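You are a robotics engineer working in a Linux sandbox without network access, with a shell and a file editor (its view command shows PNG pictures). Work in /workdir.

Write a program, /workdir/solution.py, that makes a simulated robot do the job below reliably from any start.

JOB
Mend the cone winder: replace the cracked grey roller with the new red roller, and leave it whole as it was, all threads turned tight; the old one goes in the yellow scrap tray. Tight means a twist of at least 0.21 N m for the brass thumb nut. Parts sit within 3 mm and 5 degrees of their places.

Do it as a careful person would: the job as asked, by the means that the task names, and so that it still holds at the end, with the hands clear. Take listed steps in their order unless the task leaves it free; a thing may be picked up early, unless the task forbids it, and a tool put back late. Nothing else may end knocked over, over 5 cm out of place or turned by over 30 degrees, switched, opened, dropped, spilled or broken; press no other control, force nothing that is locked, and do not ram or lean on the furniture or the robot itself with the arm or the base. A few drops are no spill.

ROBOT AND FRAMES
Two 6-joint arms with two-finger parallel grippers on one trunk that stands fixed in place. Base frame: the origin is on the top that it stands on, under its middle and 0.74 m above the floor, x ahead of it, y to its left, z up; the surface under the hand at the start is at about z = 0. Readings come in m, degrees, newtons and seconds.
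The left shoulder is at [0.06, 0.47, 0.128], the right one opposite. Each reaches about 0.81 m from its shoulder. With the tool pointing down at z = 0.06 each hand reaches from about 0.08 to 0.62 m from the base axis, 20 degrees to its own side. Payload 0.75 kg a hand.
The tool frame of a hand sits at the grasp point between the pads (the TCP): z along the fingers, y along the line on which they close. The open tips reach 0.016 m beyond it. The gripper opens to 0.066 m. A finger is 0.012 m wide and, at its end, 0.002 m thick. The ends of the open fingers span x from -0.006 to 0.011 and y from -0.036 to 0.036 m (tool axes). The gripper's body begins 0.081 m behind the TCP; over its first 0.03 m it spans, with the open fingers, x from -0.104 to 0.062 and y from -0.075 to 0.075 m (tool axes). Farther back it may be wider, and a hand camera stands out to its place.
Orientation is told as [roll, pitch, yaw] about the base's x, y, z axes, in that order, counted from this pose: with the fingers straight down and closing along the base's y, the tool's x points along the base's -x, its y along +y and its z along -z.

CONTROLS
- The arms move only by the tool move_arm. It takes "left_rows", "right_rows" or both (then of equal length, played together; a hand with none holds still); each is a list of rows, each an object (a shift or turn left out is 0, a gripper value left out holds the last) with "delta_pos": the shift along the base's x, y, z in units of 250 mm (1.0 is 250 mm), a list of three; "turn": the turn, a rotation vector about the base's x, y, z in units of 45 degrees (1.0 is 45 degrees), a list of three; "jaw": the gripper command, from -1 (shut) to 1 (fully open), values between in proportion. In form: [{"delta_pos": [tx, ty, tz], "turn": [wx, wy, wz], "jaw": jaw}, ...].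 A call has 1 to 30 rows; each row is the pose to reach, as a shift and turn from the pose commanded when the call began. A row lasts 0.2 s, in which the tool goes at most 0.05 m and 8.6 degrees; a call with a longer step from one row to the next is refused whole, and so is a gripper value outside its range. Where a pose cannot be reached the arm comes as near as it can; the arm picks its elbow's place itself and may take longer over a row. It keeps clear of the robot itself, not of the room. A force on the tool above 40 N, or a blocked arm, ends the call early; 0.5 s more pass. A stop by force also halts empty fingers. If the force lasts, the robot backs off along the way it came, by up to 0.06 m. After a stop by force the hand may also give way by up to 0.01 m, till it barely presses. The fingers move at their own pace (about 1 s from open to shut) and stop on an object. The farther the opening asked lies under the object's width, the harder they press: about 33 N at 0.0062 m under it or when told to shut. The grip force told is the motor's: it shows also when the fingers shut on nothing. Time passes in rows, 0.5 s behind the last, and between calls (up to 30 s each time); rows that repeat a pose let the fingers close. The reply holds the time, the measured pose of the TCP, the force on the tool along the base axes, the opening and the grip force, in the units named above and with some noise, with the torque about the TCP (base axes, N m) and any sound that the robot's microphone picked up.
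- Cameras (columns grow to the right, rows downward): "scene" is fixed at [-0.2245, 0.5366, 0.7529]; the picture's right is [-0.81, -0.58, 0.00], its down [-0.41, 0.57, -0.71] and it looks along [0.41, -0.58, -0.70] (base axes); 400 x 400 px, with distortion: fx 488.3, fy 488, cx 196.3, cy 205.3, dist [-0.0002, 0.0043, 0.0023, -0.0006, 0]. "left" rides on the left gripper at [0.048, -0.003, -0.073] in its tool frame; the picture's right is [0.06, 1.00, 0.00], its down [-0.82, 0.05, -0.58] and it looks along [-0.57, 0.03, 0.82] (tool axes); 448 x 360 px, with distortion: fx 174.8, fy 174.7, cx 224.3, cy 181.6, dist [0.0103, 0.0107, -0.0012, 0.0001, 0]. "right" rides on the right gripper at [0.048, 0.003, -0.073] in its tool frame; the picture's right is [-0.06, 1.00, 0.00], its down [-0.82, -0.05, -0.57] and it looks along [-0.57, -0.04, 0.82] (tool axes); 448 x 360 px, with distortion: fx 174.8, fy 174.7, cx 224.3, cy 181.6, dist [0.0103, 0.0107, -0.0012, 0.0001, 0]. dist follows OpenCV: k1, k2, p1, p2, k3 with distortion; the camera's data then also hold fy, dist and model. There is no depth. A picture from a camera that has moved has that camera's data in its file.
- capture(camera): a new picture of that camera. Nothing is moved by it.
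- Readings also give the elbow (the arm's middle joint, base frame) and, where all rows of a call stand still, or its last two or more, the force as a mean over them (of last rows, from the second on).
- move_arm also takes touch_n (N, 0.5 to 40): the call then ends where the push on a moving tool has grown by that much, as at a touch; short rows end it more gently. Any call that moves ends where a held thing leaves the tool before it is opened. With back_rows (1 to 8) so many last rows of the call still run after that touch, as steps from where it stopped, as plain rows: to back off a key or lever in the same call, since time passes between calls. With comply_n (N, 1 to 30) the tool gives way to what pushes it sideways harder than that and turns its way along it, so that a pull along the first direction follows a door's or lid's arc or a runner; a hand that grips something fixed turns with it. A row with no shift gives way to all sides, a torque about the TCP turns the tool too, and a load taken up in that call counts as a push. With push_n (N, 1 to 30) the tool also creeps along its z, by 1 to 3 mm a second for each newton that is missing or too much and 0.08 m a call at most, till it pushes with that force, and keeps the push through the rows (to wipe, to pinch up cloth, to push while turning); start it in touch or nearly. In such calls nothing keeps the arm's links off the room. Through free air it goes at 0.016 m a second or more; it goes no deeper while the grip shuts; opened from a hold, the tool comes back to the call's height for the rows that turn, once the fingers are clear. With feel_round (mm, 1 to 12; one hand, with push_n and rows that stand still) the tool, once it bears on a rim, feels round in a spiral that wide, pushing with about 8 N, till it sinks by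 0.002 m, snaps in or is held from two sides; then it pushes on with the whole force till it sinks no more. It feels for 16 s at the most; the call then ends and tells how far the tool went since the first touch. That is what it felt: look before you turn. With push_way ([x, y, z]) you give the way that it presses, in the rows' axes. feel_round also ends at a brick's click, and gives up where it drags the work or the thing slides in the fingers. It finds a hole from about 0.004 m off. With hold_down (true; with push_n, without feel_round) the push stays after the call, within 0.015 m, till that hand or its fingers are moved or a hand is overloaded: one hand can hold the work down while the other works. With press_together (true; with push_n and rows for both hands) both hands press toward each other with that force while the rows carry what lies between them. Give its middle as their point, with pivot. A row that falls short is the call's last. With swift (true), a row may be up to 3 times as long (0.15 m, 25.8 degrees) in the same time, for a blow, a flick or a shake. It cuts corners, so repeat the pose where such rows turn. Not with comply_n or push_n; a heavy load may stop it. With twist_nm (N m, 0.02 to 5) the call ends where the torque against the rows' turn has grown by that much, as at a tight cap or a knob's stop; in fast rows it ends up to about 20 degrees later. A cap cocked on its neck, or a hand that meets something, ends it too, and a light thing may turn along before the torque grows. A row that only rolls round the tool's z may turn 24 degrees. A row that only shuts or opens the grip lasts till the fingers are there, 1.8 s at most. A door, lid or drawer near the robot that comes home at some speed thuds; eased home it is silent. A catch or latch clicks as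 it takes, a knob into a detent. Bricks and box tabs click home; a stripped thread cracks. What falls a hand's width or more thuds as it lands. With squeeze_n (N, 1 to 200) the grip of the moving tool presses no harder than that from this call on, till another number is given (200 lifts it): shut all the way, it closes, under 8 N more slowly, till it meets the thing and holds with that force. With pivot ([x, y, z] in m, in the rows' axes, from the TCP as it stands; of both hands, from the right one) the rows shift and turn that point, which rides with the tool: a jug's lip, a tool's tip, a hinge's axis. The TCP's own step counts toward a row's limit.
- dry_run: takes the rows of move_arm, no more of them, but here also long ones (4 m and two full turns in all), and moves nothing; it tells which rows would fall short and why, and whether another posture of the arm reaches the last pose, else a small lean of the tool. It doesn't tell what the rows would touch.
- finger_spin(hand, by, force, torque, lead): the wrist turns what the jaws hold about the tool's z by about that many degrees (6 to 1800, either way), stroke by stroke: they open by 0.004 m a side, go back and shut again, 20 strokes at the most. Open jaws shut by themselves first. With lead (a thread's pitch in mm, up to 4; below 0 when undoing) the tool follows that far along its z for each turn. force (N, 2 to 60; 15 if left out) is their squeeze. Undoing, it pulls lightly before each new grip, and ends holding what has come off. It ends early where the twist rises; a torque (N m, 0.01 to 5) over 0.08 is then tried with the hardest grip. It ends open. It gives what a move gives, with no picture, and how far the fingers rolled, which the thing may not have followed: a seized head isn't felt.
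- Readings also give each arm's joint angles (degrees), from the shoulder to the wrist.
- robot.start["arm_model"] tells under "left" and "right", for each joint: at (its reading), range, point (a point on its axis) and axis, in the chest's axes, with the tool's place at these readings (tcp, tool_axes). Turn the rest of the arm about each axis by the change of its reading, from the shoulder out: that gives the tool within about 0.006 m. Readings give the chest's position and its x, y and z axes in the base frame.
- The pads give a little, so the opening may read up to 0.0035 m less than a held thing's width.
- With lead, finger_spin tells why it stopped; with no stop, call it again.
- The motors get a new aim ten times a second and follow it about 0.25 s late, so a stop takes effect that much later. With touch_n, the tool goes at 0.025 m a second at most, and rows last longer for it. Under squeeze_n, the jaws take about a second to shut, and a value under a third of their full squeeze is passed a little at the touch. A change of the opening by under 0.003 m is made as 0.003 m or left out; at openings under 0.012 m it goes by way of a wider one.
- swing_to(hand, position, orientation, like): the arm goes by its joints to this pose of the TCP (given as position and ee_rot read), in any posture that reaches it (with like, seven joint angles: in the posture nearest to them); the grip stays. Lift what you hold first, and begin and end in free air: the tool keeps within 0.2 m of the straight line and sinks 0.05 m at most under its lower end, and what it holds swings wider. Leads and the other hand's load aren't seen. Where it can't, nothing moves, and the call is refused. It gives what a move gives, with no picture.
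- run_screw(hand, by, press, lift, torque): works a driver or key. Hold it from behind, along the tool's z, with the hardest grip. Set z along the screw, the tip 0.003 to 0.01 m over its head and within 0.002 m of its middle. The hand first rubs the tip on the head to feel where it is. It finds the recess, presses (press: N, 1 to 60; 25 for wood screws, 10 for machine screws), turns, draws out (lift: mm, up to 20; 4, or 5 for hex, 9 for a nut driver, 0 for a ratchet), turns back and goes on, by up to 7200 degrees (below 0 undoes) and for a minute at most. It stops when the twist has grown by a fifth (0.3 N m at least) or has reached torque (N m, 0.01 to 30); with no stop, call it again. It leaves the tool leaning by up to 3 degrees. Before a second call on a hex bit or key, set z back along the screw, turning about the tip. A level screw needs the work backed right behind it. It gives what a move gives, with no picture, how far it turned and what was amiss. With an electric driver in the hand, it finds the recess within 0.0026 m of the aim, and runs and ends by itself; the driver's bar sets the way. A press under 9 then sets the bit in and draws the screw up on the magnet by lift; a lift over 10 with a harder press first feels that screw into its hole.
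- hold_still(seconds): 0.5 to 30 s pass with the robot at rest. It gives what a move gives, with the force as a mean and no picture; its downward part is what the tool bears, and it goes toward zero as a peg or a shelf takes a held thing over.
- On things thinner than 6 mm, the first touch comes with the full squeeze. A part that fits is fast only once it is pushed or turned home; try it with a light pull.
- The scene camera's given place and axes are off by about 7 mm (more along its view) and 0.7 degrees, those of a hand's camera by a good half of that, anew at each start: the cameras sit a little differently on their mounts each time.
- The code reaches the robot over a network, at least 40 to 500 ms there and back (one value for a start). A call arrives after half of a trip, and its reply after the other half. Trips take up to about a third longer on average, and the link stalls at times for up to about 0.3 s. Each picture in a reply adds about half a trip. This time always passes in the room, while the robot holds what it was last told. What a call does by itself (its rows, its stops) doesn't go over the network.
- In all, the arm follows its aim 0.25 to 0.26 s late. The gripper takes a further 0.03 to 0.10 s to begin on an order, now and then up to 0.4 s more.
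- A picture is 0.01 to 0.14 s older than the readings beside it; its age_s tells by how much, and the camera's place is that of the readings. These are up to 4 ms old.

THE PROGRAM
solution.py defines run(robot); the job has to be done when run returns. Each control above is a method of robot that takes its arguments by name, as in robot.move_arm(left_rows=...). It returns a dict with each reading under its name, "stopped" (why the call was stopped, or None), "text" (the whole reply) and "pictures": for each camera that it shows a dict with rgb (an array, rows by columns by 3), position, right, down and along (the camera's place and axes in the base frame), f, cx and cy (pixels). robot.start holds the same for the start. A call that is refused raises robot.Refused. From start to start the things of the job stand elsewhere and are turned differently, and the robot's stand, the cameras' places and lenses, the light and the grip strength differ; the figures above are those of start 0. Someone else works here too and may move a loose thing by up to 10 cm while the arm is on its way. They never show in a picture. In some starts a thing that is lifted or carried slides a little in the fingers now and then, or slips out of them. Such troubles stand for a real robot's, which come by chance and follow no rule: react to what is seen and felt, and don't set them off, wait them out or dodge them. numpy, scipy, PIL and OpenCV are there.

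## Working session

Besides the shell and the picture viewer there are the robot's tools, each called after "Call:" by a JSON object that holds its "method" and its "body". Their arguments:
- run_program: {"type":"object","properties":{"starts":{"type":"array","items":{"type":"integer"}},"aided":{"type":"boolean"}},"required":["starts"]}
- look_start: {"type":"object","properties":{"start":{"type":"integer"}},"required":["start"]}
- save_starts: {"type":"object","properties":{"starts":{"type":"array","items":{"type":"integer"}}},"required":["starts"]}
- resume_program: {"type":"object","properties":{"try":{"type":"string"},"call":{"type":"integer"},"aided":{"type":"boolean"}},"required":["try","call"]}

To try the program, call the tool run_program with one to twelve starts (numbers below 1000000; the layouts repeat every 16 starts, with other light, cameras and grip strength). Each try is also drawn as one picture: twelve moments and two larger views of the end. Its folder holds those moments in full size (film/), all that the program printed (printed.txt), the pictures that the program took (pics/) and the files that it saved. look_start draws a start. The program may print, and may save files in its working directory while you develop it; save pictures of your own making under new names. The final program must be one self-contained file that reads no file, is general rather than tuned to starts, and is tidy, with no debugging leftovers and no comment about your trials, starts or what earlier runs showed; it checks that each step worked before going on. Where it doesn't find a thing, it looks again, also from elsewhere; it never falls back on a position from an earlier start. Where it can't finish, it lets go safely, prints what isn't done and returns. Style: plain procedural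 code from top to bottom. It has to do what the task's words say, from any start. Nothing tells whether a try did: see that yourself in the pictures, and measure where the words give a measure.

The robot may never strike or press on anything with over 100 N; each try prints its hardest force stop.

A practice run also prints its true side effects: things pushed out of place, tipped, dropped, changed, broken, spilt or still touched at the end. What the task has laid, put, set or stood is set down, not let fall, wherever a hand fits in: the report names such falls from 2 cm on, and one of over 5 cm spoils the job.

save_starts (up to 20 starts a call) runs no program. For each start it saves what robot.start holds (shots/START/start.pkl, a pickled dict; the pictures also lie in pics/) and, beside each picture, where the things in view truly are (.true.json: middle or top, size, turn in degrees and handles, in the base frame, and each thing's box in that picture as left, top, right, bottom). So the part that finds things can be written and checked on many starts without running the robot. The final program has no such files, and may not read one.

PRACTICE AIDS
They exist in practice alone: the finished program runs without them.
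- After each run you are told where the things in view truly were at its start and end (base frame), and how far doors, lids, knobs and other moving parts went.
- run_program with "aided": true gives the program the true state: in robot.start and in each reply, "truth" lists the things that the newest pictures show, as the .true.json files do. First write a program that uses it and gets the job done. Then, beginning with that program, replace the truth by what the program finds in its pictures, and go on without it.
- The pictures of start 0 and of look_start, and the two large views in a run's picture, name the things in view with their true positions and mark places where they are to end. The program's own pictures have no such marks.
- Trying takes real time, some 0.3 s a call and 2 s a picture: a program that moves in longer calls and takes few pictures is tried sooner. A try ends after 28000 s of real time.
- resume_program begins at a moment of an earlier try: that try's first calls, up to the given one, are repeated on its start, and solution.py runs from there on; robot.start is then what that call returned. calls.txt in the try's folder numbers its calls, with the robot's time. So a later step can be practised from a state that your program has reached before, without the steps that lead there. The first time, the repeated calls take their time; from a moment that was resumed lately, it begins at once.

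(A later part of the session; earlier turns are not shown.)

```bash
cd /workdir && cat src/f_job.py
```

```text
# ---------------------------------------------------------------- getting about

class Trouble(Exception):
    """A step did not work."""


def must(worked, why):
    if not worked:
        raise Trouble(why)


HAND_YAW = {"left": -90 * DEG, "right": 90 * DEG}  # keeps the gripper's long side off the far edge of the table
LOOKOUTS = {"right": [(0.18, -0.15), (0.19, -0.3), (0.33, -0.5), (0.18, -0.02)],
            "left": [(0.18, 0.24), (0.18, 0.08), (0.25, 0.33)]}
GATE = (0.19, -0.31)     # the way between the winder and the right arm's side of the table
SIDE = -0.42             # where that side begins
FAR, EDGE = 0.31, -0.34  # the hand keeps out of the corner beyond these, where the leaflet stands
KEEP_OUT = body(*[np.array([[x, EDGE, z], [0.6, EDGE, z], [0.6, 0.3, z], [x, 0.3, z]]) / MM
                  for x, z in ((FAR, 0), (FAR + 0.1, 0.27))])


def polar(arm, point):
    """A point's distance and bearing from the arm's shoulder."""
    dx, dy = point[:2] - arm.points[0, :2]
    return np.hypot(dx, dy), np.arctan2(dy, dx)


def lean_to(arm, x, y, height=0.0):
    """How far the hand has to lean outward to get to a place with its elbow still well bent."""
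    distance = polar(arm, np.array([x, y]))[0] + 0.7 * max(height - 0.15, 0)
    return np.interp(distance, [0.433, 0.66], [-10 * DEG, 38 * DEG])


def apart(a, b):
    return np.hypot(*(a[:2, 3] - b[:2, 3]))


def lowest(arm, pose):
    """The height of the fingertips, or of the underside of what they hold."""
    if arm.held:
        return apply(pose @ arm.grip, corners_of(*FORMS[arm.held].shape))[:, 2].min()
    return apply(pose, [0, 0, FINGER.tip])[2]


def holds(arm):
    return abs(arm.width - FORMS[arm.held].width) < 4 * MM


def check_hold(arm):
    must(not arm.held or holds(arm), "the %s slipped" % arm.held)


def move(arm, *goals, pace=0.03):
    arrived = travel(arm, goals, pace)
    check_hold(arm)
    must(arrived, "the %s arm was stopped: %s" % (arm.name, arm.reply["stopped"]))


def hand_points(width):
    """Points all over the two fingers and the gripper's body, in the tool's frame."""
    fingers = [ndimage.zoom(hull.reshape(2, 2, 2, 3), (4, 2.5, 1.5, 1), order=1) for hull in finger_hulls(width)]
    gripper = np.mgrid[-104:66:11j, -75:75:9j, -80:-150:2j].reshape(3, -1).T * MM
    return np.r_[np.reshape(fingers, (-1, 3)), gripper]


def obstacles(job, arm, but=None):
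    """The bodies of the winder and of the loose parts."""
    bodies = [] if arm.winder is None else placed(winder_bodies(job.fitted), arm.winder)
    for name, (kind, pose) in job.places.items():
        bodies += [] if name == but else placed(FORMS[kind].shape, pose)
    return bodies


def headroom(bodies, points, margin):
    """How far the points lie above the bodies, where they come within margin of them."""
    least = np.inf
    for each in bodies:
        rings = np.linspace(each.low, each.high, 2 + int(np.linalg.norm((each.high - each.low).mean(0)) / 0.025))
        for corners in np.hstack([rings[:-1], rings[1:]]):
            ring = footprint(corners) @ [1, 1j]
            sides = np.roll(ring, -1) - ring
            outside = -((points @ [1, 1j, 0] - ring[:, None]) * (np.abs(sides) / sides)[:, None]).imag
            least = min(least, points[outside.max(0) < margin, 2].min(initial=np.inf) - corners[:, 2].max())
    return least


def at_height(arm, pose, height):
    return raised(pose, height - lowest(arm, pose))


def waypoints(arm, goal):
    """Closely spaced poses on the way to the goal."""
    stops = [arm.pose, goal]
    if arm.name == "right" and (arm.pose[1, 3] < SIDE) != (goal[1, 3] < SIDE):
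        stops.insert(1, shift(*GATE, goal[2, 3]) @ down(HAND_YAW["right"]))
    for k in reversed(range(1, len(stops))):
        a, b = stops[k - 1:k + 1]
        if abs(yaw_of(a) - yaw_of(b)) > 150 * DEG:  # the wrist can't roll right round
            stops.insert(k, shift(*(a + b)[:3, 3] / 2) @ down((yaw_of(a) + yaw_of(b)) / 2))
    poses = stops[:1]
    for a, b in zip(stops, stops[1:]):
        way = gap(a, b)
        count = int(max(np.hypot(*way[:2]) / 0.02, np.linalg.norm(way[3:]) / (12 * DEG))) + 1
        poses += [moved(a, way * (k + 1) / count) for k in range(count)]
    return poses


def go_over(job, arm, goal):
    """Goes to the goal, or above it where it lies low; a part is carried no higher than it has to be."""
    poses, bodies = waypoints(arm, goal), obstacles(job, arm)
    points = hand_points(max(arm.width, (arm.jaw + 1) * OPEN / 2))[::2]
    if arm.held:
        points = np.r_[points, apply(arm.grip, corners_of(*FORMS[arm.held].shape))[::2]]
    ends = [lowest(arm, arm.pose), lowest(arm, goal)]
    needs = [0.012 - headroom(bodies, apply(at_height(arm, pose, 0), points), 0.02) for pose in poses]
    needs = np.maximum(ndimage.maximum_filter1d(needs, 3), 0.03 if arm.held else max(0.1, min(ends)))
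    needs[[0, -1]] = np.maximum(needs[[0, -1]], ends)
    steps = np.arange(len(poses))
    heights = (needs - 0.02 * np.abs(steps - steps[:, None])).max(1)
    if heights[0] > ends[0] + 5 * MM:
        move(arm, at_height(arm, arm.pose, heights[0]), pace=0.015)
    move(arm, *[at_height(arm, pose, height) for pose, height in zip(poses[1:], heights[1:])])


def look_down(job, arm, x, y, height=0.22):
    """A picture from above a place, or from as near as the leaflet and the robot itself allow."""
    if x > FAR - 0.04 and y > EDGE - 0.12:
        x, y = (x, EDGE - 0.12) if y < EDGE else (FAR - 0.04, y)
    x = max(x, np.interp(abs(y), [0.1, 0.2, 0.3, 0.38], [0.15, 0.06, 0.06, 0.21]))
    go_over(job, arm, shift(x, y, height) @ down(HAND_YAW[arm.name], lean_to(arm, x, y, height)))
    return capture(arm)


def retire(job, arm):
    x, y = (0.25, 0.35) if arm.name == "left" else (0.24, -0.39)
    go_over(job, arm, shift(x, y, 0.24) @ down(HAND_YAW[arm.name] / 2))


# ---------------------------------------------------------------- finding the winder

UNKNOWN = np.r_[[20 * MM] * 2, 15 * MM, [4 * DEG] * 2, 6 * DEG]    # how far a thing may lie from a guess
LOOSE = np.r_[[8 * MM] * 2, 4 * MM, [1.5 * DEG] * 2, 6 * DEG]
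TILTED = np.r_[[8 * MM] * 2, 4 * MM, [20 * DEG] * 2, 6 * DEG]
RESTING = np.r_[[8 * MM] * 2, 0.8 * MM, [1 * DEG] * 2, 6 * DEG]
KNOWN = np.r_[[3 * MM] * 2, 1.5 * MM, [0.3 * DEG] * 2, 1 * DEG]
SEATED = np.r_[[0.7 * MM] * 2, 5 * MM, [1 * DEG] * 2, 2 * DEG]
IN_HAND = np.r_[4 * MM, 0.5 * MM, 1.5 * MM, 0.5 * DEG, 1.5 * DEG, 0.5 * DEG]


def level(pose, height=0.0):
    return flat(*pose[:2, 3], yaw_of(pose), height)


def blind(arm, view, margin=2):
    return hidden(view, [(FORMS[arm.held].shape, view.tool @ arm.grip)] if arm.held else [], margin)


def is_good(found, count, share=0.6):
    """Whether that share of a fit's edges match, and that many of them; fewer do where the share is higher."""
    return found.share > share and found.share * found.count >= share * count


def best(fits):
    return max(fits, key=lambda found: found.share * found.count)


def find(view, bodies, mask, near, radius, period, sigma, ignored=0):
    """The fits of a thing at this pose and all round it; ignored pixels start no fit."""
    cell = 4 * MM if np.abs(bodies[-1].low).max() > 0.065 else 2 * MM
    yaws = np.arange(0, max(period, DEG), 5 * DEG)
    return [fit(view, bodies, pose, sigma, mask, (10, 7, 5, 3, 2, 2) if cell > 3 * MM else (5, 3, 2, 2))
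            for pose in [near] + search(view, bodies, mask | ignored, near[:3, 3], radius, yaws, cell, 5)]


def find_winder(job, arm, sigma):
    for x, y in LOOKOUTS[arm.name][::3] * 2 if arm.name == "right" else [(0.18, 0.08), (0.2, 0.15)] * 2:
        view = look_down(job, arm, x, y, 0.25)
        found = best(find(view, winder_bodies(job.fitted), blind(arm, view, 6), flat(x, y), 0.3, ONE_WAY, sigma))
        if is_good(found, 80):
            arm.winder = level(found.pose)
            return
    raise Trouble("the winder is not to be seen")


def see_grip(arm, view):
    """Measures how the part in the hand sits; on the winder, or fallen over, it may be too hidden for that."""
    check_hold(arm)
    shape, mask, guess = FORMS[arm.held].shape, hidden(view, margin=1), view.tool @ arm.grip
    found = fit(view, shape, guess, IN_HAND, mask, (5, 3, 2, 2))
    if not is_good(found, 35) and not arm.tied:
        found = fit(view, shape, guess, 3 * IN_HAND, mask, (16, 12, 8, 5, 3, 2, 2))
    if is_good(found, 35):
        arm.grip = inverse(view.tool) @ found.pose
    else:
        must(arm.tied or arm.held not in PARTS, "the %s is not to be seen in the hand" % arm.held)


def look(job, arm):
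    """Measures the winder, and how the part in the hand sits, in one picture."""
    view = capture(arm)
    if arm.held:
        see_grip(arm, view)
    bodies, mask = winder_bodies(job.fitted), blind(arm, view)
    found = fit(view, bodies, level(arm.winder), KNOWN, mask, (5, 3, 2, 2))
    if not is_good(found, 60):
        found = best([found, fit(view, bodies, level(arm.winder), LOOSE, mask, (14, 10, 7, 5, 3, 2, 2))])
    must(is_good(found, 70, 0.48), "the winder is not where it was")
    arm.winder = found.pose
    return view


def seat_offset(job, arm, name, lifts):
    """How far a part is seen from its place on the winder, at about one of these lifts; None if it isn't there."""
    view = look(job, arm)
    mask = hidden(view, [(winder_bodies(job.fitted, name), arm.winder)])
    seat = arm.winder @ PARTS[name].seat
    found = best(fit(view, FORMS[name].shape, raised(seat, lift), SEATED, mask, (7, 5, 3, 2, 2)) for lift in lifts)
    return gap(seat, found.pose) if is_good(found, 20) else None


# Looks that calibrate an arm: outward from the pin, sideways, height, roll, lean and opening.
SURVEY = [(-0.06, 0, 0.19, 0, -12, 0.066), (-0.1, 0, 0.13, 0, 0, 0.05), (-0.09, -0.03, 0.175, 35, 0, 0.04),
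          (-0.02, 0, 0.18, -45, 0, 0.066), (0.02, 0, 0.185, -85, 0, 0.05), (0, 0, 0.185, -110, -15, 0.066),
          (-0.05, 0, 0.22, -30, 10, 0.033), (-0.02, 0, 0.18, 0, 25, 0.066)]


def survey(job, arm):
    """Calibrates the arm on the winder, seen from several sides; False if the looks don't agree."""
    views, fits, fingers = [], [], None
    side = 1 if arm.name == "right" else -1
    for out, across, height, roll, lean, width in SURVEY:
        distance, bearing = polar(arm, arm.winder[:3, 3])
        reach = 0.52 + 0.2 * np.sin(min(lean, 20) * DEG) - 0.7 * (height - 0.13)
        goal = flat(*arm.points[0, :2], bearing) @ shift(min(distance + out, reach), side * across, height)
        arm.jaw = 2 * width / OPEN - 1
        if height > arm.pose[2, 3] + 0.03:
            move(arm, raised(arm.pose, 0.03))
        move(arm, goal @ down(side * roll * DEG, lean * DEG))
        view = capture(arm)
        found = fit(view, winder_bodies(job.fitted, reach=3), arm.winder, UNKNOWN / min(1 + len(views), 4),
                    hidden(view, margin=3), (14, 9, 5, 3, 2, 2))
        if not is_good(found, 60):
            continue
        views.append(view)
        fits.append(found)
        if len(views) in (1, 4, 7):
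            fingers = fit_fingers(arm, views)
        arm.winder, misfits = calibrate(arm, views, fits, fingers)
    return len(views) >= 6 and misfits[1:].max() < 8


# ---------------------------------------------------------------- things on the table

# Where the parts that come off are best put down, the room that each needs, and what it takes up along x and y.
SPOTS = {"far nut": (0.3, -0.485, 0.04, 0.016, 0.016), "near nut": (0.355, -0.485, 0.035, 0.016, 0.016),
         "bar": (0.3, -0.625, 0.07, 0.06, 0.016), "core": (0.395, -0.56, 0.06, 0.024, 0.024),
         "turning": (0.5, -0.62, 0.085, 0, 0)}
DECKS = np.array([2, 14, 32]) * MM  # the heights of the table or what lies flat on it, the base and the crank wheel


def choose_spots(job, arm):
    """Picks bare patches of table on the right arm's side: one for each part, and one to right a fallen part on."""
    cell = 4 * MM
    xs, ys = np.arange(0.1, 0.65, cell), np.arange(-0.8, -0.3, cell)
    gx, gy = np.meshgrid(xs, ys, indexing="ij")
    distance = np.hypot(gx - arm.points[0, 0], gy - arm.points[0, 1])
    wanted = (distance > 0.2) & (distance < 0.48) & (gx > 0.22) & (gy < SIDE - 0.035)
    bare = np.zeros(gx.shape, np.uint8)
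    for x, y in [(0.32, -0.45), (0.4, -0.58)]:
        view = look_down(job, arm, x, y)
        pixels = plane_pixels(view, xs, ys, 0.0)
        light = np.log(cv2.GaussianBlur(sample(view.image, pixels), (0, 0), 0.8) + 10)
        hue, seen = light - light.mean(2, keepdims=True), is_free(hidden(view, margin=4), pixels)
        usual = np.median(hue[seen & wanted], axis=0)
        bare |= seen & (np.linalg.norm(hue - usual, axis=2) < 0.5 * np.linalg.norm(usual) + 0.02)
    for name, (x, y, needs, half_x, half_y) in SPOTS.items():
        room = cv2.distanceTransform(bare, cv2.DIST_L2, 5) * cell
        if name == "turning":  # the hand leans far over toward +y
            room = np.minimum(room, np.roll(room, -int(0.12 / cell), axis=1))
        cost = np.hypot(gx - x, gy - y) + 20 * np.maximum(needs - room, 0) + 9 * ~wanted
        i, j = np.unravel_index(cost.argmin(), cost.shape)
        must(room[i, j] > 0.03, "there is no room on the table")
        job.spots[name] = flat(xs[i], ys[j], 0 if half_x > half_y else HAND_YAW["right"])
        bare[(np.abs(gx - xs[i]) < half_x) & (np.abs(gy - ys[j]) < half_y)] = 0


def find_tray(job, arm):
    for x, y in LOOKOUTS[arm.name] * 2:
        view = look_down(job, arm, x, y)
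        found = best(find(view, TRAY, blind(arm, view, 3), flat(x, y), 0.22, np.pi / 2, LOOSE))
        if is_good(found, 50, 0.5):
            return found.pose
    raise Trouble("the tray is not to be seen")


def off_deck(arm, pose):
    """How far a loose part is seen from resting on the table, the winder's base or its crank wheel."""
    x, y, z = apply(inverse(arm.winder), pose[:3, 3])
    off_base, off_wheel = max(abs(x + 0.028) - 0.109, abs(y) - 0.064), np.hypot(x + 0.073, y) - 0.052
    under = [off_base > 0, off_base < 0.008 and off_wheel > 0, off_wheel < 0.02]
    return np.abs(z - DECKS[under]).min()


def is_vacant(job, arm, name, pose):
    """Whether a place lies within reach, and clear of the leaflet, the robot's pole and the other parts."""
    x, y = pose[:2, 3]
    return ((x < FAR or y < EDGE) and np.hypot(x, y) > 0.06 and polar(arm, pose[:3, 3])[0] < 0.66
            and all(apart(pose, at) > 0.02 for other, (_, at) in job.places.items() if other != name))


def fits_on_decks(arm, view, each, mask, near, radius, ignored):
    """A form's fits on each surface near a place; close up, one that is half right is tried tilted as well."""
    fits = []
    for deck in DECKS[:3 if apart(near, arm.winder) < radius + 0.14 else 1]:
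        area = (raised(near, deck - near[2, 3]), radius)
        if deck > DECKS[0] and radius > 0.12:
            area = (arm.winder @ shift(-0.028, 0, deck), 0.12)
        fits += find(view, each.shape, mask, *area, each.period, LOOSE, ignored)
    rough = best(fits)
    if radius < 0.12 and 0.35 < rough.share < 0.8:
< truncated lines 321-461 >
...ip_on(kind, TURNING_LEAN))
    must(slide(arm, goal, PAD) and settle(arm, goal, PAD, height=1 * MM), "the hand did not get down to the %s" % name)
    shut_on(arm, kind, inverse(arm.pose) @ pose)
    arm.grip[1, 3] = 0
    del job.places[name]
    move(arm, raised(arm.pose, 0.02), pace=0.01)
    see_grip(arm, capture(arm))


def set_down(job, arm, name, spot):
    """Lowers the held part onto a spot until it rests there, lets go and draws back."""
    go_over(job, arm, spot @ inverse(arm.grip))
    move(arm, raised(spot, 0.02) @ inverse(arm.grip), pace=0.02)
    see_grip(arm, capture(arm))
    move(arm, raised(spot, 0.008) @ inverse(arm.grip), pace=0.005)
    slide(arm, raised(spot, -10 * MM) @ inverse(arm.grip), foot(arm), 3.5 * MM, 2.5)
    job.places[name] = arm.held, level(arm.pose @ arm.grip, spot[2, 3])
    let_go(arm)
    move(arm, raised(arm.pose, 0.035), pace=0.01)


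def check_place(job, arm, name):
    kind, pose = job.places[name]
    found = refind(capture(arm), kind, pose, LOOSE)
    must(is_good(found, 30, 0.45), "the %s is not where it was put" % name)
    job.places[name] = kind, found.pose


def lay_on_turning_spot(job, arm, name):
    """Lays a fallen part ready for turning or, where the hand has taken it leaning, gives it a quarter turn."""
    spot = job.spots["turning"]
    if arm.held != name and abs(lean_of(arm) - TURNING_LEAN) < 6 * DEG:
        spot = spot @ frame(turn([0, -np.pi / 2, 0]), (0, 0, -corners_of(*FORMS[arm.held].shape)[:, 0].min()))
    set_down(job, arm, name, spot)


# ---------------------------------------------------------------- parts on the winder

def on_winder(arm, name, grip, lift=0.0, yaw=0.0, aside=(0, 0)):
    """The tool's pose that has a part, held so, this far over its place on the winder."""
    return arm.winder @ PARTS[name].seat @ flat(*aside, yaw, lift) @ inverse(grip)


def over_seat(arm):
    """The held part's pose, seen from its place on the winder."""
    return inverse(arm.winder @ PARTS[arm.held].seat) @ arm.pose @ arm.grip


def lift_of(arm):
    return over_seat(arm)[2, 3]


def way_in(arm, name):
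    """The grip on a part on the winder and its yaw; the left hand has to lean to reach that far."""
    if arm.name == "right":
        return grip_on(name), 0.0
    seat = arm.winder @ PARTS[name].seat
    return grip_on(name, max(lean_to(arm, *seat[:2, 3]), 0)), polar(arm, seat[:3, 3])[1] - yaw_of(seat)


def come_down_to(job, arm, name):
    """Brings the open fingers round a part that sits on the winder."""
    (grip, yaw), lift = way_in(arm, name), job.fitted[name]
    arm.jaw = 1.0
    go_over(job, arm, on_winder(arm, name, grip, lift, yaw))
    look(job, arm)
    arm.jaw = 2 * opening_for(name) / OPEN - 1
    move(arm, on_winder(arm, name, grip, lift + 0.03, yaw))
    look(job, arm)
    must(slide(arm, on_winder(arm, name, grip, lift, yaw), PAD), "the hand did not get down to the %s" % name)


def draw_off(job, arm):
    """Lifts the held part straight up until it is clear of the winder; False if it sticks."""
    name = arm.held
    clear = (0.058 if "nut" in name else 0.098) + 8 * MM - PARTS[name].seat[2, 3]
    goal = on_winder(arm, name, arm.grip, clear, yaw_of(over_seat(arm)))
    went = slide(arm, goal, foot(arm), (3 if "nut" in name else 8) * MM, 7)
    check_hold(arm)
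    if went:
        arm.tied = False
        job.fitted.pop(name, None)
        look(job, arm)
    return went


def take_off(job, arm, name):
    come_down_to(job, arm, name)
    grip, yaw = way_in(arm, name)
    goal = on_winder(arm, name, grip, job.fitted[name], yaw)
    must(settle(arm, goal, PAD, 0.5 * MM), "the hand did not get round the %s" % name)
    shut_on(arm, name, inverse(arm.pose) @ goal @ grip)
    arm.tied = True
    look(job, arm)
    must(draw_off(job, arm), "the %s sticks" % name)


TRIES = np.array([(0, 0), (0, 0), (0, 0), (0, -1), (1, 0), (0, 1), (-1, 0), (0, 0), (1, 1), (-1, -1), (1, -1),
                  (-1, 1), (2, 0), (0, 2), (-2, 0), (0, -2)]) * 0.7 * MM


def pass_tip(job, arm, tip):
    """Lowers the held part over a tip; where it is blocked, it allows for how it landed and tries round about."""
    name, drift = arm.held, np.zeros(2)
    entry = tip - PARTS[name].seat[2, 3]
    if lift_of(arm) < entry - 2.5 * MM:
        return
    for aside in TRIES:
        if lift_of(arm) < entry + 2 * MM:
            dip(arm, lift_of(arm) - entry - 4 * MM)
        else:
            slide(arm, on_winder(arm, name, arm.grip, entry + 4 * MM), foot(arm))
        look(job, arm)
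        settle(arm, on_winder(arm, name, arm.grip, entry + 3 * MM, 0, aside - drift), foot(arm), 0.3 * MM)
        arm.tied = True
        dip(arm, lift_of(arm) - entry + 7 * MM)
        look(job, arm)
        if lift_of(arm) < entry - 2.8 * MM:
            return
        drift = np.clip(drift + 0.4 * (over_seat(arm)[:2, 3] - aside), -1.5 * MM, 1.5 * MM)
    raise Trouble("the %s does not go on" % name)


def put_on(job, arm):
    """Lowers the held part onto its place, a nut onto the start of its thread, and lets go."""
    name = arm.held
    rest = FREE if "nut" in name else 0.0
    go_over(job, arm, on_winder(arm, name, arm.grip))
    look(job, arm)
    if rest:
        move(arm, on_winder(arm, name, arm.grip, 0.022), pace=0.02)
    for tip in PARTS[name].tips:
        pass_tip(job, arm, tip)
    for _ in range(2):
        if lift_of(arm) > rest + 1 * MM:
            slide(arm, on_winder(arm, name, arm.grip, rest - 4 * MM), foot(arm), (3 if rest else 6) * MM, 6)
            look(job, arm)
    must(lift_of(arm) < 8 * MM, "the %s does not go down" % name)
    let_go(arm, 0.009 if rest else 0.016)
    job.fitted[name] = rest


def check_seat(job, arm, name):
    if lowest(arm, arm.pose) < PARTS[name].seat[2, 3] + FORMS[name].hold:
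        slide(arm, raised(arm.pose, 0.02), PAD, 0.01)
    offset = seat_offset(job, arm, name, [0.0])
    must(offset is not None and np.linalg.norm(offset[:3]) < 2.5 * MM, "the %s does not sit in its place" % name)


# ---------------------------------------------------------------- the thumb nuts

SWING = 45 * DEG     # the open fingers clear the roller's pin within this roll to either side
FACET = 45 * DEG     # the turn from one of a nut's flats to the next
STEP = 0.23 * MM     # what a stroke from side to side lifts a nut
FREE = 5.5 * MM      # the length of the thread
TIGHT = 0.38         # the wrist's torque, its own friction included, at a nut that is well over 0.21 N m


def grip_nut(job, arm, name, yaw):
    grip = grip_on(name)
    goal = on_winder(arm, name, grip, job.fitted[name], yaw)
    must(settle(arm, goal, PAD, 0.8 * MM, 2.5 * MM, 6), "the hand is held up at the %s" % name)
    shut_on(arm, name, inverse(arm.pose) @ goal @ grip, 200)
    arm.tied = True


def roll(arm, by, **options):
    """Turns the hand about its own axis, counter-clockwise from above, the other joints slack."""
    q = arm.q.copy()
    q[5] += by * np.sign(forward(arm, q)[1][5, 5])
    return step_to(arm, q, **options)


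def unscrew(job, arm, name):
    come_down_to(job, arm, name)
    for stroke in range(int(job.fitted[name] / STEP) + 1, 45):
        grip_nut(job, arm, name, -SWING)
        must(roll(arm, 2 * SWING), "the %s does not turn" % name)
        job.fitted[name] = min(stroke * STEP, FREE)
        let_go(arm, 0.009)
        if stroke % 5 == 1:
            look(job, arm)
        if stroke > 24 and stroke % 3 == 0:
            grip_nut(job, arm, name, 0.0)
            look(job, arm)
            if draw_off(job, arm):
                return
            let_go(arm, 0.009)
    raise Trouble("the %s does not come off" % name)


def run_down(job, arm, name):
    """Turns a nut clockwise, stroke by stroke, until it meets the bar; gives the hand's yaw there."""
    for stroke in range(1, 40):
        grip_nut(job, arm, name, SWING)
        free = roll(arm, -2 * SWING, twist_nm=0.25)
        yaw = yaw_of(over_seat(arm))
        let_go(arm, 0.009)
        job.fitted[name] = max(job.fitted[name] - STEP, 0)
        if stroke % 4 == 0 or not free:
            offset = seat_offset(job, arm, name, [job.fitted[name]])
            must(offset is not None, "the %s is not on its stud" % name)
            job.fitted[name] = np.clip(offset[2], 0, FREE)
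            if not free and offset[2] < 1.2 * MM:
                return yaw
    raise Trouble("the %s does not run down" % name)


def tighten(job, arm, name, yaw):
    """Turns a nut on by its flats, in small steps, until two readings in a row show it tight; gives their torque."""
    job.fitted[name] = 0.0
    for _ in range(4):
        grip_nut(job, arm, name, yaw % FACET)
        torques = [0.0]
        while len(torques) < 14 and min(torques[-2:]) < TIGHT:
            goal = on_winder(arm, name, grip_on(name), 0, yaw_of(over_seat(arm)) - 2.5 * DEG)
            must(nudge(arm, goal, PAD, 0), "the hand is held up at the %s" % name)
            torques.append(arm.reply[arm.name + "_ft_torque"][2])
        yaw = yaw_of(over_seat(arm))
        let_go(arm, 0.009)
        if min(torques[-2:]) >= TIGHT:
            return np.mean(torques[-2:])
        look(job, arm)
    raise Trouble("the %s does not get tight" % name)


# ---------------------------------------------------------------- the steps of the job

def prepare(job, arm, name):
    """Moves the other arm out of the way, finds the winder and calibrates this arm on it."""
    retire(job, job.left if arm is job.right else job.right)
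    if arm is job.right:
        go_over(job, arm, shift(0.2, -0.2, 0.26) @ down(0))
    find_winder(job, arm, UNKNOWN)
    must(survey(job, arm), "the %s arm's looks at the winder don't agree" % arm.name)
    arm.jaw = 1.0
    if arm is job.right:
        find_spare(job, arm, "red roller")
        choose_spots(job, arm)


def fetch(job, arm, name):
    """Gets the part into the hand from wherever it is; one that has fallen over and goes back on is righted."""
    if not arm.held and name in job.fitted:
        (unscrew if "nut" in name else take_off)(job, arm, name)
    for _ in range(7):
        if arm.held and (name == "grey roller" or arm.held == name and abs(lean_of(arm)) < 10 * DEG):
            return
        if arm.held:
            lay_on_turning_spot(job, arm, name)
        take_from_table(job, arm, name)
    raise Trouble("the %s does not stand upright" % name)


def park(job, arm, name):
    fetch(job, arm, name)
    set_down(job, arm, name, job.spots[name])
    check_place(job, arm, name)


def in_tray(arm, tray):
    """The held part's spot in the middle of the tray, turned so that the hand leans across its arm."""
    yaw = polar(arm, tray[:3, 3])[1] + 90 * DEG - yaw_of(inverse(arm.grip))
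    return flat(*tray[:2, 3], yaw, 4 * MM)


def scrap(job, arm, name):
    tray = find_tray(job, arm)
    fetch(job, arm, name)
    job.spots[name] = in_tray(arm, tray)
    go_over(job, arm, job.spots[name] @ inverse(arm.grip))
    view = capture(arm)
    found = fit(view, TRAY, level(tray), UNKNOWN / 2, blind(arm, view), (12, 8, 5, 3, 2, 2))
    must(is_good(found, 50, 0.5), "the tray is not where it was")
    set_down(job, arm, name, in_tray(arm, found.pose))
    check_place(job, arm, name)
    retire(job, arm)


def refit(job, arm, name):
    if arm.held or job.fitted.get(name) != 0:
        fetch(job, arm, name)
        put_on(job, arm)
    check_seat(job, arm, name)


def screw_on(job, arm, name):
    if name in job.fitted:
        come_down_to(job, arm, name)
    else:
        fetch(job, arm, name)
        put_on(job, arm)
    torque = tighten(job, arm, name, run_down(job, arm, name))
    nudge(arm, on_winder(arm, name, grip_on(name)), PAD, 0)
    check_seat(job, arm, name)
    print("The %s is tight: the wrist read %.2f N m." % (name, torque))


def recover(job, arm, name):
    """Frees the hand from the winder, and looks where the winder is now and whether the part is on it."""
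    if arm.held and not holds(arm):
        job.places[name] = name, level(arm.pose)
        let_go(arm)
    if arm.tied and ("nut" in name and name in job.fitted or not draw_off(job, arm)):
        let_go(arm, 0.009)
    if apart(arm.pose, arm.winder) > 0.15 and name not in job.fitted:
        return
    grip, yaw = way_in(arm, name)
    go_over(job, arm, on_winder(arm, name, grip, 0, yaw))
    try:
        look(job, arm)
    except Trouble:
        find_winder(job, arm, LOOSE)
        go_over(job, arm, on_winder(arm, name, grip, 0, yaw))
    if not arm.held:
        set_jaw(arm, OPEN)
        tips = PARTS[name].tips - PARTS[name].seat[2, 3]
        offset = seat_offset(job, arm, name, [0.0, FREE, *tips[tips < 0.03]])
        job.fitted.pop(name, None)
        job.places.setdefault(name, (name, level(arm.pose)))
        if offset is not None:
            del job.places[name]
            job.fitted[name] = np.clip(offset[2], 0, FREE) if "nut" in name else offset[2] * (offset[2] > 2 * MM)


def give_up(job, arm, name):
    """Leaves what the hand holds on the winder or sets it down, and takes the hand away."""
    try:
        if arm.held and holds(arm) and not arm.tied:
            set_down(job, arm, name, job.spots[name if arm is job.left else "turning"])
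        if arm.held:
            let_go(arm, 0.009)
        retire(job, arm)
    except (Trouble, arm.robot.Refused) as trouble:
        print("The hand is not clear: %s." % trouble)


STEPS = [
    ("calibrate the right arm", prepare, "right", None),
    ("take off the cone core", park, "right", "core"),
    ("unscrew the far nut", park, "right", "far nut"),
    ("unscrew the near nut", park, "right", "near nut"),
    ("take off the bar", park, "right", "bar"),
    ("calibrate the left arm", prepare, "left", None),
    ("put the grey roller in the tray", scrap, "left", "grey roller"),
    ("fit the red roller", refit, "right", "red roller"),
    ("put the bar back", refit, "right", "bar"),
    ("screw the far nut tight", screw_on, "right", "far nut"),
    ("screw the near nut tight", screw_on, "right", "near nut"),
    ("put the cone core back", refit, "right", "core"),
    ("take the hand away", lambda job, arm, name: retire(job, arm), "right", None),
]


def carry_out(job, step, arm, name):
    for attempt in range(6):
        try:
            if attempt and name:
                recover(job, arm, name)
            step(job, arm, name)
            return True
        except (Trouble, arm.robot.Refused) as trouble:
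            print("Trouble: %s." % trouble)
    give_up(job, arm, name)
    return False


def run(robot):
    job = SimpleNamespace(left=make_arm(robot, "left"), right=make_arm(robot, "right"), places={}, spots={},
                          fitted={name: 0.0 for name in PARTS if name != "red roller"})
    for done, (_, step, side, name) in enumerate(STEPS):
        if not carry_out(job, step, getattr(job, side), name):
            print("Not done: %s." % "; ".join(text for text, *_ in STEPS[done:]))
            return
    print("The winder is mended.")
```

```bash
cd /workdir && sed -n 300,470p src/f_job.py
```

```text
    under = [off_base > 0, off_base < 0.008 and off_wheel > 0, off_wheel < 0.02]
    return np.abs(z - DECKS[under]).min()


def is_vacant(job, arm, name, pose):
    """Whether a place lies within reach, and clear of the leaflet, the robot's pole and the other parts."""
    x, y = pose[:2, 3]
    return ((x < FAR or y < EDGE) and np.hypot(x, y) > 0.06 and polar(arm, pose[:3, 3])[0] < 0.66
            and all(apart(pose, at) > 0.02 for other, (_, at) in job.places.items() if other != name))


def fits_on_decks(arm, view, each, mask, near, radius, ignored):
    """A form's fits on each surface near a place; close up, one that is half right is tried tilted as well."""
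    fits = []
    for deck in DECKS[:3 if apart(near, arm.winder) < radius + 0.14 else 1]:
        area = (raised(near, deck - near[2, 3]), radius)
        if deck > DECKS[0] and radius > 0.12:
            area = (arm.winder @ shift(-0.028, 0, deck), 0.12)
        fits += find(view, each.shape, mask, *area, each.period, LOOSE, ignored)
    rough = best(fits)
    if radius < 0.12 and 0.35 < rough.share < 0.8:
        tilted = fit(view, each.shape, rough.pose, TILTED, mask, (7, 5, 3, 3, 2, 2))
        fits += [tilted] if tilted.share > rough.share + 0.1 else []
    return fits


def see_loose(job, arm, view, name, near, radius, share, count):
    """The forms and poses in which a part shows near a place, with that share of its edges; the likeliest first."""
    mask = hidden(view, [(winder_bodies(job.fitted)[:-len(BASE)], arm.winder)])
    hued = of_hue(view, PARTS[name].hue)
    ignored = 1 - cv2.dilate(np.uint8(hued), np.ones((9, 9)))
    sightings = []
    for kind, seen in [(name, view), *product(PARTS[name].falls, (view, silhouette(view)))]:
        for found in fits_on_decks(arm, seen, FORMS[kind], mask, near, radius, ignored):
            filled, off = filled_share(view, FORMS[kind].shape, found.pose, mask, hued), off_deck(arm, found.pose)
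            if (is_good(found, count, share) and (filled > 0.25 or is_good(found, 55, 0.55)) and off < 0.014
                    and is_vacant(job, arm, name, found.pose)):
                sightings.append((found.share + 0.3 * filled - 12 * off, kind, found.pose))
    return [sighting[1:] for sighting in sorted(sightings, key=lambda sighting: -sighting[0])]


def find_spare(job, arm, name):
    for x, y in LOOKOUTS[arm.name][1:] + LOOKOUTS[arm.name]:
        sightings = see_loose(job, arm, look_down(job, arm, x, y, 0.2), name, flat(x, y), 0.22, 0.5, 20)
        if sightings:
            job.places[name] = sightings[0]
            return
    raise Trouble("the %s is not to be seen" % name)


def opening_for(kind):
    return FORMS[kind].width + (0.02 if "core" in kind else 0.016)


def squared(kind, pose, yaw):
    """A form's pose between fingers that close on it at this yaw: they leave it only its tilt about their line."""
    hold, tilt = FORMS[kind].hold, np.arcsin(pose[:2, 2] @ [np.cos(yaw), np.sin(yaw)])
    rot = turn([0, 0, yaw]) @ turn([0, tilt if abs(tilt) > 5 * DEG else 0, 0])
    return frame(rot, apply(pose, [0, 0, hold])) @ shift(0, 0, -hold)


def reach_for(job, arm, name, kind, pose):
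    """The tool's pose that takes a loose part from above with room for the hand; None if there is none."""
    each, usual = FORMS[kind], HAND_YAW[arm.name]
    x, y, z = apply(pose, [0, 0, each.hold])
    middle = usual * 2 / 3  # of the yaws that the wrist reaches all over this side
    turns = np.r_[wrap(yaw_of(pose) - middle, np.pi)]
    if each.period == ROUND:
        downhill = wrap(np.arctan2(pose[1, 2], pose[0, 2]) - middle, np.pi)
        turns = np.arange(-90, 90, 15) * DEG if pose[2, 2] > np.cos(15 * DEG) else np.r_[downhill]
    bodies, points = obstacles(job, arm, name) + [KEEP_OUT], hand_points(opening_for(kind))
    for margin, lean in product((4 * MM, 0), np.r_[0, 15, -15, 30, -28, 40] * DEG):
        for yaw in sorted(middle + turns, key=lambda yaw: abs(yaw - usual)):
            goal = flat(x, y, yaw, z - each.hold) @ inverse(grip_on(kind, lean))
            if headroom(bodies, apply(goal, points), margin) > -4 * MM and reaches(arm, raised(goal, 0.09), goal):
                return goal
    return None


def close_in(job, arm, name, pose):
    """Comes down over a place, looking closer and closer; gives the form and pose of the part there, or None."""
    arm.jaw = 1.0
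    view = look_down(job, arm, *pose[:2, 3], 0.13)
    for above, share, count in [(0.06, 0.5, 15), (0.03, 0.55, 22), (None, 0.6, 25)]:
        sightings = see_loose(job, arm, view, name, pose, 0.024, share, count)
        if not sightings or above is None:
            return sightings[0] if sightings else None
        kind, pose = sightings[0]
        goal = reach_for(job, arm, name, kind, pose)
        if goal is None:
            return None
        arm.jaw = 2 * opening_for(kind) / OPEN - 1
        if apart(goal, arm.pose) > 0.01 or np.linalg.norm(gap(goal, arm.pose)[3:]) > 14 * DEG:
            go_over(job, arm, goal)
        move(arm, raised(goal, above))
        view = capture(arm)


def locate(job, arm, name):
    """Looks for a loose part where it was last, then from all over this arm's side, and ends close above it."""
    last = job.places[name][1]
    sighting, tried = close_in(job, arm, name, last), []
    lookouts = sorted(LOOKOUTS[arm.name] + [tuple(last[:2, 3])], key=lambda at: np.hypot(*(at - last[:2, 3])))
    while lookouts and not sighting:
        x, y = lookouts.pop(0)
        arm.jaw = 1.0
        for _, pose in see_loose(job, arm, look_down(job, arm, x, y, 0.2), name, flat(x, y), 0.22, 0.4, 10)[:4]:
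            if not sighting and all(apart(pose, other) > 0.02 for other in tried):
                tried.append(pose)
                sighting = close_in(job, arm, name, pose)
    must(sighting, "the %s is not to be seen within reach" % name)
    job.places[name] = sighting
    return sighting


# ---------------------------------------------------------------- taking and setting down

TURNING_LEAN = -40 * DEG  # a quarter turn from this lean keeps the gripper off the table


def shut_on(arm, kind, grip, squeeze=25):
    before = arm.width
    set_jaw(arm, 0, squeeze_n=squeeze)
    if abs(arm.width - FORMS[kind].width) > 3 * MM:
        set_jaw(arm, before)
        raise Trouble("the fingers missed the %s" % kind)
    arm.held, arm.grip = kind, grip


def let_go(arm, margin=0.016):
    set_jaw(arm, FORMS[arm.held].width + margin)
    arm.held, arm.tied = None, False


def foot(arm):
    return arm.grip[:3, 3]


def lean_of(arm):
    """How far the hand leans when the part in it rests as it did."""
    return -np.arcsin(arm.grip[0, 2])


def refind(view, kind, pose, sigma):
    """The better fit of a form on the table near this pose, by its edges or by its silhouette."""
    shape, mask = FORMS[kind].shape, hidden(view)
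    fits = [fit(seen, shape, pose, sigma, mask, (8, 5, 3, 2, 2)) for seen in (view, silhouette(view))]
    return max(fits, key=lambda found: found.share)


def take_from_table(job, arm, name):
    """Takes a loose part from above; one that lies ready on the turning spot is taken with the hand leaning."""
    kind, pose = locate(job, arm, name)
    spot, goal = job.spots["turning"], reach_for(job, arm, name, kind, pose)
    must(goal is not None, "there is no room for the fingers beside the %s" % name)
    pose = squared(kind, pose, yaw_of(pose if FORMS[kind].period == ONE_WAY else goal))
    if kind != name and apart(pose, spot) < 0.025 and abs(yaw_of(pose) - yaw_of(spot)) < 20 * DEG:
        move(arm, raised(pose @ inverse(grip_on(kind, TURNING_LEAN)), 0.025))
        found = refind(capture(arm), kind, pose, RESTING)
        must(is_good(found, 15, 0.4), "the %s is not where it was" % name)
        pose = level(found.pose, found.pose[2, 3])
        goal = pose @ inverse(grip_on(kind, TURNING_LEAN))
    must(slide(arm, goal, PAD) and settle(arm, goal, PAD, height=1 * MM), "the hand did not get down to the %s" % name)
    shut_on(arm, kind, inverse(arm.pose) @ pose)
    arm.grip[1, 3] = 0
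    del job.places[name]
    move(arm, raised(arm.pose, 0.02), pace=0.01)
    see_grip(arm, capture(arm))


def set_down(job, arm, name, spot):
```

```bash
cd /workdir && cat src/a_geom.py src/b_arm.py
```

```text
"""Mend the cone winder: swap the cracked grey roller for the new red one."""
from itertools import product
from types import SimpleNamespace

import cv2
import numpy as np
from scipy import ndimage
from scipy.spatial.transform import Rotation

MM = 1e-3
DEG = np.pi / 180


# ---------------------------------------------------------------- poses

def frame(rot=None, pos=(0, 0, 0)):
    pose = np.eye(4)
    if rot is not None:
        pose[:3, :3] = rot
    pose[:3, 3] = pos
    return pose


def turn(vector):
    return cv2.Rodrigues(np.array(vector, float))[0]


def shift(x, y, z):
    return frame(pos=(x, y, z))


def twist(six):
    return frame(turn(six[3:]), six[:3])


def flat(x, y, yaw=0.0, z=0.0):
    """The pose of a thing that stands upright."""
    return frame(turn([0, 0, yaw]), (x, y, z))


def down(yaw, lean=0.0):
    """The pose of a tool that points down, its tips leaning away from its camera."""
    return frame(turn([0, 0, yaw]) @ turn([0, -lean, 0]) @ np.diag([-1.0, 1.0, -1.0]))


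def inverse(pose):
    return frame(pose[:3, :3].T, -pose[:3, :3].T @ pose[:3, 3])


def apply(pose, points):
    return np.asarray(points) @ pose[:3, :3].T + pose[:3, 3]


def gap(a, b):
    """The shift and the turn from pose a to pose b, in their common axes."""
    return np.r_[b[:3, 3] - a[:3, 3], Rotation.from_matrix(b[:3, :3] @ a[:3, :3].T).as_rotvec()]


def moved(pose, six):
    return frame(turn(six[3:]) @ pose[:3, :3], pose[:3, 3] + six[:3])


def raised(pose, height):
    return shift(0, 0, height) @ pose


def yaw_of(pose):
    return np.arctan2(-pose[0, 1], pose[1, 1])


def wrap(angle, period=2 * np.pi):
    return (angle + period / 2) % period - period / 2


def squared_up(axes):
    u, _, vt = np.linalg.svd(np.array(axes, float).T)
    return u @ vt


def solve(residuals, start, sigma, mean=None, soft=None, rounds=4):
    """Robust Gauss-Newton with a Gaussian prior; gives the values and their information matrix."""
    x = np.array(start, float)
    sigma = np.asarray(sigma, float)
    mean = np.zeros(len(x)) if mean is None else mean
    for _ in range(rounds):
        r = residuals(x)
        jac = np.array([(residuals(x + 1e-6 * e) - r) / 1e-6 for e in np.eye(len(x))]).T
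        step = np.zeros(len(x))
        for _ in range(3):
            weight = np.ones(len(r)) if soft is None else 1 / (1 + ((r + jac @ step) / soft) ** 2)
            info = jac.T @ (jac * weight[:, None])
            step = -np.linalg.solve(info + np.diag(sigma ** -2), jac.T @ (weight * r) + (x - mean) / sigma ** 2)
        x += step
    return x, info


# ---------------------------------------------------------------- arms

JOINTS = [0, 1, 3, 4, 5, 6]                                     # the third reading is no joint
RUB = np.array([0.27, 0.7, 2.1, 0.08, 0.37, 0.05])              # each joint's friction, in N m
LOAD_RUB = np.array([0, 0.29, 0, 0, 0, 0])                      # and how much more per N m of weight
TRAIL = np.array([0.5, 0.39, 0.145, 0.8, 0.33, 3.0]) * DEG      # how far it trails its command per N m of that
SAG = np.array([0, 0.14, 0.07, 0, 0, 0]) * DEG                  # per N m of weight, seen by the motors
LEAST = np.array([0, 0.5, 0.2, 0, 0, 0]) * DEG                  # the heavy joints make no smaller steps
FELT = [1, 2, 4]                                                # the joints whose friction shows in the readings
OPEN = 0.066

# An arm's calibration: camera mount (6), joint zeros (6), unread flex per N m (6).
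CAL_MEAN = np.r_[np.zeros(12), np.array([0, 0.05, 0.05, 0.3, 0.3, 0]) * DEG]
CAL_SIGMA = np.r_[[4 * MM] * 3, [0.4 * DEG] * 3, [2.5 * DEG] * 6,
                  np.array([0.001, 0.04, 0.04, 0.4, 0.4, 0.001]) * DEG]


def read_pose(reply, name):
    rot = Rotation.from_euler("xyz", reply[name + "_ee_rot"], degrees=True).as_matrix()
    return frame(rot, reply[name + "_position"]) @ down(0)


def camera_pose(picture):
    return frame(squared_up([picture["right"], picture["down"], picture["along"]]), picture["position"])


def make_arm(robot, name):
    start = robot.start
    model = start["arm_model"][name]
    chest = frame(squared_up(start["chest axes"]), start["chest position"])
    axes = np.array(model["axis"])[JOINTS] @ chest[:3, :3].T
    arm = SimpleNamespace(
        robot=robot, name=name, zero=np.array(model["at"])[JOINTS] * DEG,
        axes=axes / np.linalg.norm(axes, axis=1)[:, None], points=apply(chest, np.array(model["point"])[JOINTS]),
        home=chest @ frame(squared_up(model["tool_axes"]), model["tcp"]),
        mount=inverse(read_pose(start, name)) @ camera_pose(start["pictures"][name]),
        cal=CAL_MEAN.copy(), play=np.zeros(6), jaw=1.0, held=None, grip=None, tied=False, winder=None)
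    take_reply(arm, start)
    arm.aim = aim_for(arm, arm.q, arm.play)
    return arm


def forward(arm, q):
    """The tool's pose, the Jacobian and the joints' places at these joint angles."""
    pose, axes, points = np.eye(4), [], []
    for axis, point, angle in zip(arm.axes, arm.points, q - arm.zero):
        axes.append(pose[:3, :3] @ axis)
        points.append(apply(pose, point))
        rot = turn(axis * angle)
        pose = pose @ frame(rot, point - rot @ point)
    pose = pose @ arm.home
    axes, points = np.array(axes), np.array(points)
    return pose, np.vstack([np.cross(axes, pose[:3, 3] - points).T, axes.T]), points


def backward(arm, pose, q):
    """Joint angles near q that reach the pose, or come as near as they can."""
    for _ in range(25):
        now, jac, _ = forward(arm, q)
        miss = gap(now, pose)
        if np.abs(miss).max() < 2e-5:
            break
        step = np.linalg.solve(jac.T @ jac + 1e-6 * np.eye(6), jac.T @ miss)
        q = q + step * min(1, 0.3 / np.abs(step).max())
    return q


def weight_torque(arm, q):
    pose, jac, points = forward(arm, q)
    masses = [(2, 0.8, (points[1] + points[2]) / 2), (4, 0.9, (points[2] + points[4]) / 2),
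              (6, 0.9, apply(pose, [0, 0, -0.12]))]
    torque = np.zeros(6)
    for count, mass, centre in masses:
        lever = np.cross(centre - points[:count], [0, 0, -9.81 * mass])
        torque[:count] += (jac[3:, :count].T * lever).sum(1)
    return torque


def bend(cal, torque):
    """How far the true joint angles lie from the motors' readings."""
    return cal[6:12] + cal[12:18] * torque


def true_pose(arm, q):
    return forward(arm, q + bend(arm.cal, weight_torque(arm, q)))[0]


def true_mount(arm, cal):
    return moved(arm.mount, cal[:6])


def take_reply(arm, reply):
    name = arm.name
    arm.reply = reply
    arm.q = backward(arm, read_pose(reply, name), np.array(reply[name + "_joint angles"])[JOINTS] * DEG)
    arm.pose = true_pose(arm, arm.q)
    arm.width = reply[name + "_gripper_width"]
    _, jac, points = forward(arm, arm.q)
    levers = np.cross(jac[3:].T, points[4] - points)
    arm.effort = (0.1 * weight_torque(arm, arm.q) - levers @ reply[name + "_contact_force"]
                  - jac[3:].T @ reply[name + "_ft_torque"])


def friction(arm, q):
    return RUB + LOAD_RUB * np.abs(weight_torque(arm, q))


def support(arm):
    """The upward force on the tool that the friction of shoulder and elbow doesn't explain."""
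    rub = friction(arm, arm.q)
    forces = -(arm.effort - np.clip(arm.effort, -rub, rub))[1:3] / forward(arm, arm.q)[1][2, 1:3]
    return forces[np.abs(forces).argmax()]


def aim_for(arm, q, play):
    return q + play - SAG * weight_torque(arm, q)


def joints_for(arm, pose, q):
    """The readings near q at which the tool truly has this pose."""
    offset = bend(arm.cal, weight_torque(arm, q))
    return backward(arm, pose, q + offset) - offset


def rows_for(arm, aims):
    origin = forward(arm, arm.aim)[0]
    steps = [gap(origin, forward(arm, aim)[0]) for aim in aims]
    return {arm.name + "_rows": [{"delta_pos": list(step[:3] / 0.25), "turn": list(step[3:] / (45 * DEG)),
                                  "jaw": arm.jaw} for step in steps]}


def reaches(arm, *poses):
    """Whether the arm gets through these poses with its elbow bent and without meeting the robot itself."""
    path = np.array([joints_for(arm, pose, arm.q) for pose in poses])
    return path[:, 2].min() > 45 * DEG and "short" not in arm.robot.dry_run(**rows_for(arm, path))["text"]


def send(arm, path, plays, **options):
    """Runs a path of joint angles, each commanded that far ahead of its joint as plays tell."""
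    offset = arm.aim - aim_for(arm, arm.q, arm.play)
    aims = [aim_for(arm, q, play) + offset for q, play in zip(path, plays)]
    take_reply(arm, arm.robot.move_arm(**rows_for(arm, aims), **options))
    stopped = bool(arm.reply["stopped"])
    arm.aim, arm.play = aims[-1], path[-1] + plays[-1] - arm.q
    if stopped:
        arm.play = SAG * weight_torque(arm, arm.q)
        arm.aim = arm.q
    if not arm.tied:
        band = TRAIL * friction(arm, arm.q)
        arm.play = np.clip(arm.play, -band, band)
        arm.play[FELT] = np.clip(TRAIL * arm.effort, -2 * band, 2 * band)[FELT]
        arm.aim = arm.aim + (1 if stopped else 0.2) * (aim_for(arm, arm.q, arm.play) - arm.aim)
    return not stopped


def follow(arm, poses, **options):
    """Runs through these true poses, leading each joint by its friction."""
    path, plays = [], []
    q, play = arm.q, arm.play
    for pose in poses:
        ahead = joints_for(arm, pose, q)
        band = TRAIL * friction(arm, ahead)
        play = np.clip(play + 12 * (ahead - q), -band, band)
        q = ahead
        path.append(q)
        plays.append(play)
    return send(arm, path, plays, **options)


def travel(arm, goals, pace):
    """Goes through these poses, starting and ending each call gently; pace is the longest row."""
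    poses = [arm.pose, *goals]
    ways = np.array([gap(a, b) for a, b in zip(poses, goals)])
    ends = np.r_[0, np.linalg.norm(ways.reshape(-1, 2, 3) / [[pace], [6 * DEG]], axis=2).max(1).cumsum()]
    calls = int(ends[-1] / 18) + 1
    t = np.linspace(0, 1, int(1.5 * ends[-1] / calls) + 5)[1:]
    for call in range(calls):
        marks = np.interp((call + t * t * (3 - 2 * t)) * ends[-1] / calls, ends, range(len(ends)))
        legs = np.minimum(marks.astype(int), len(ways) - 1)
        if not follow(arm, [moved(poses[k], ways[k] * (mark - k)) for k, mark in zip(legs, marks)]):
            return False
    return True


def miss_at(pose, goal, point):
    """The shift and turn left from pose to goal, at a point that rides with the tool."""
    return gap(pose @ shift(*point), goal @ shift(*point))


def step_to(arm, q, pace=2 * MM, **options):
    """A short move by the joints; one that isn't to move is left slack."""
    step, band = q - arm.q, TRAIL * friction(arm, q)
    band[1:3] += np.clip(np.sign(step) * arm.play - band, 0, [0, 1.6 * DEG, 0.6 * DEG, 0, 0, 0])[1:3]
    play = np.clip(10 * step, -band, band)
    way = gap(forward(arm, arm.q + arm.play)[0], forward(arm, q + play)[0])
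    count = int(np.clip(max(np.linalg.norm(way[:3]) / pace, np.linalg.norm(way[3:]) / (7.5 * DEG)) + 1, 2, 28))
    parts = np.r_[1:count + 1, count, count] / count
    return send(arm, [arm.q + step * u for u in parts],
                [arm.play + (play - arm.play) * min(1, 2 * u) for u in parts], **options)


def nudge(arm, goal, point=(0, 0, 0), rise=None, **options):
    """Brings the point over its goal and rises by so much, if it can be without the heavy joints."""
    goal = raised(goal, 0 if rise is None else rise - miss_at(arm.pose, goal, point)[2])
    for resting in ([], [1], [1, 2])[2 if rise == 0 else 0:]:
        q, free = arm.q.copy(), np.setdiff1d(range(6), resting)
        weight = 1 / np.array([0.1 * MM, 0.1 * MM, 0.1 * MM if 2 in free else 1, 0.4 * DEG, 0.4 * DEG, 0.1 * DEG])
        for _ in range(4):
            pose, jac = true_pose(arm, q), forward(arm, q)[1]
            jac[:3] += np.cross(jac[3:].T, pose[:3, :3] @ point).T
            miss = miss_at(pose, goal, point)
            q[free] += np.linalg.lstsq(jac[:, free] * weight[:, None], miss * weight, rcond=None)[0]
        heaviest = len(resting) + 1
        if abs(q - arm.q)[heaviest] >= LEAST[heaviest] or abs(rise or 0) > 5 * MM:
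            break
    return step_to(arm, q, **options)


def settle(arm, goal, point=(0, 0, 0), within=0.4 * MM, height=1.5 * MM, tries=8):
    """Brings the point that rides with the tool onto its place at a nearby goal; False if something is in the way."""
    for left in range(tries, 0, -1):
        miss = miss_at(arm.pose, goal, point)
        coarse = (abs(miss[2]) > height or np.hypot(*miss[3:5]) > 1 * DEG) and left > 2
        if not coarse and np.hypot(*miss[:2]) < within and abs(miss[5]) < 0.6 * DEG:
            break
        if not nudge(arm, goal, point, None if coarse else 0):
            return False
    return np.linalg.norm(miss_at(arm.pose, goal, point)[:3]) < height + 3 * MM


def slide(arm, goal, point=(0, 0, 0), stride=8 * MM, force=4):
    """Goes straight up or down to the goal, keeping the point on its upright line; False if it is held back."""
    way = np.sign(miss_at(arm.pose, goal, point)[2])
    for _ in range(int(3 * abs(miss_at(arm.pose, goal, point)[2]) / stride) + 5):
        left = way * miss_at(arm.pose, goal, point)[2]
        if left < 1.2 * MM:
            return True
        if not nudge(arm, goal, point, way * left / np.ceil(left / stride)) or -way * support(arm) > force:
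            return False
    return way * miss_at(arm.pose, goal, point)[2] < 3 * MM


def dip(arm, depth):
    """Lowers the tool a little by the shoulder alone, which keeps it best on its line."""
    q = arm.q.copy()
    q[1] -= depth / forward(arm, q)[1][2, 1]
    return step_to(arm, q)


def set_jaw(arm, width, **options):
    arm.jaw = float(np.clip(2 * width / OPEN - 1, -1, 1))
    take_reply(arm, arm.robot.move_arm(**{arm.name + "_rows": [{"jaw": arm.jaw}]}, **options))


def capture(arm):
    """A picture from the hand's camera, with the arm's state at that moment."""
    picture = arm.robot.capture(camera=arm.name)["pictures"][arm.name]
    q = backward(arm, camera_pose(picture) @ inverse(arm.mount), arm.q)
    view = SimpleNamespace(picture=picture, image=picture["rgb"].astype(np.float32), q=q,
                           torque=weight_torque(arm, q), width=arm.width)
    aim_view(arm, view)
    return view


def aim_view(arm, view):
    view.tool = forward(arm, view.q + bend(arm.cal, view.torque))[0]
    view.camera = view.tool @ true_mount(arm, arm.cal)
```

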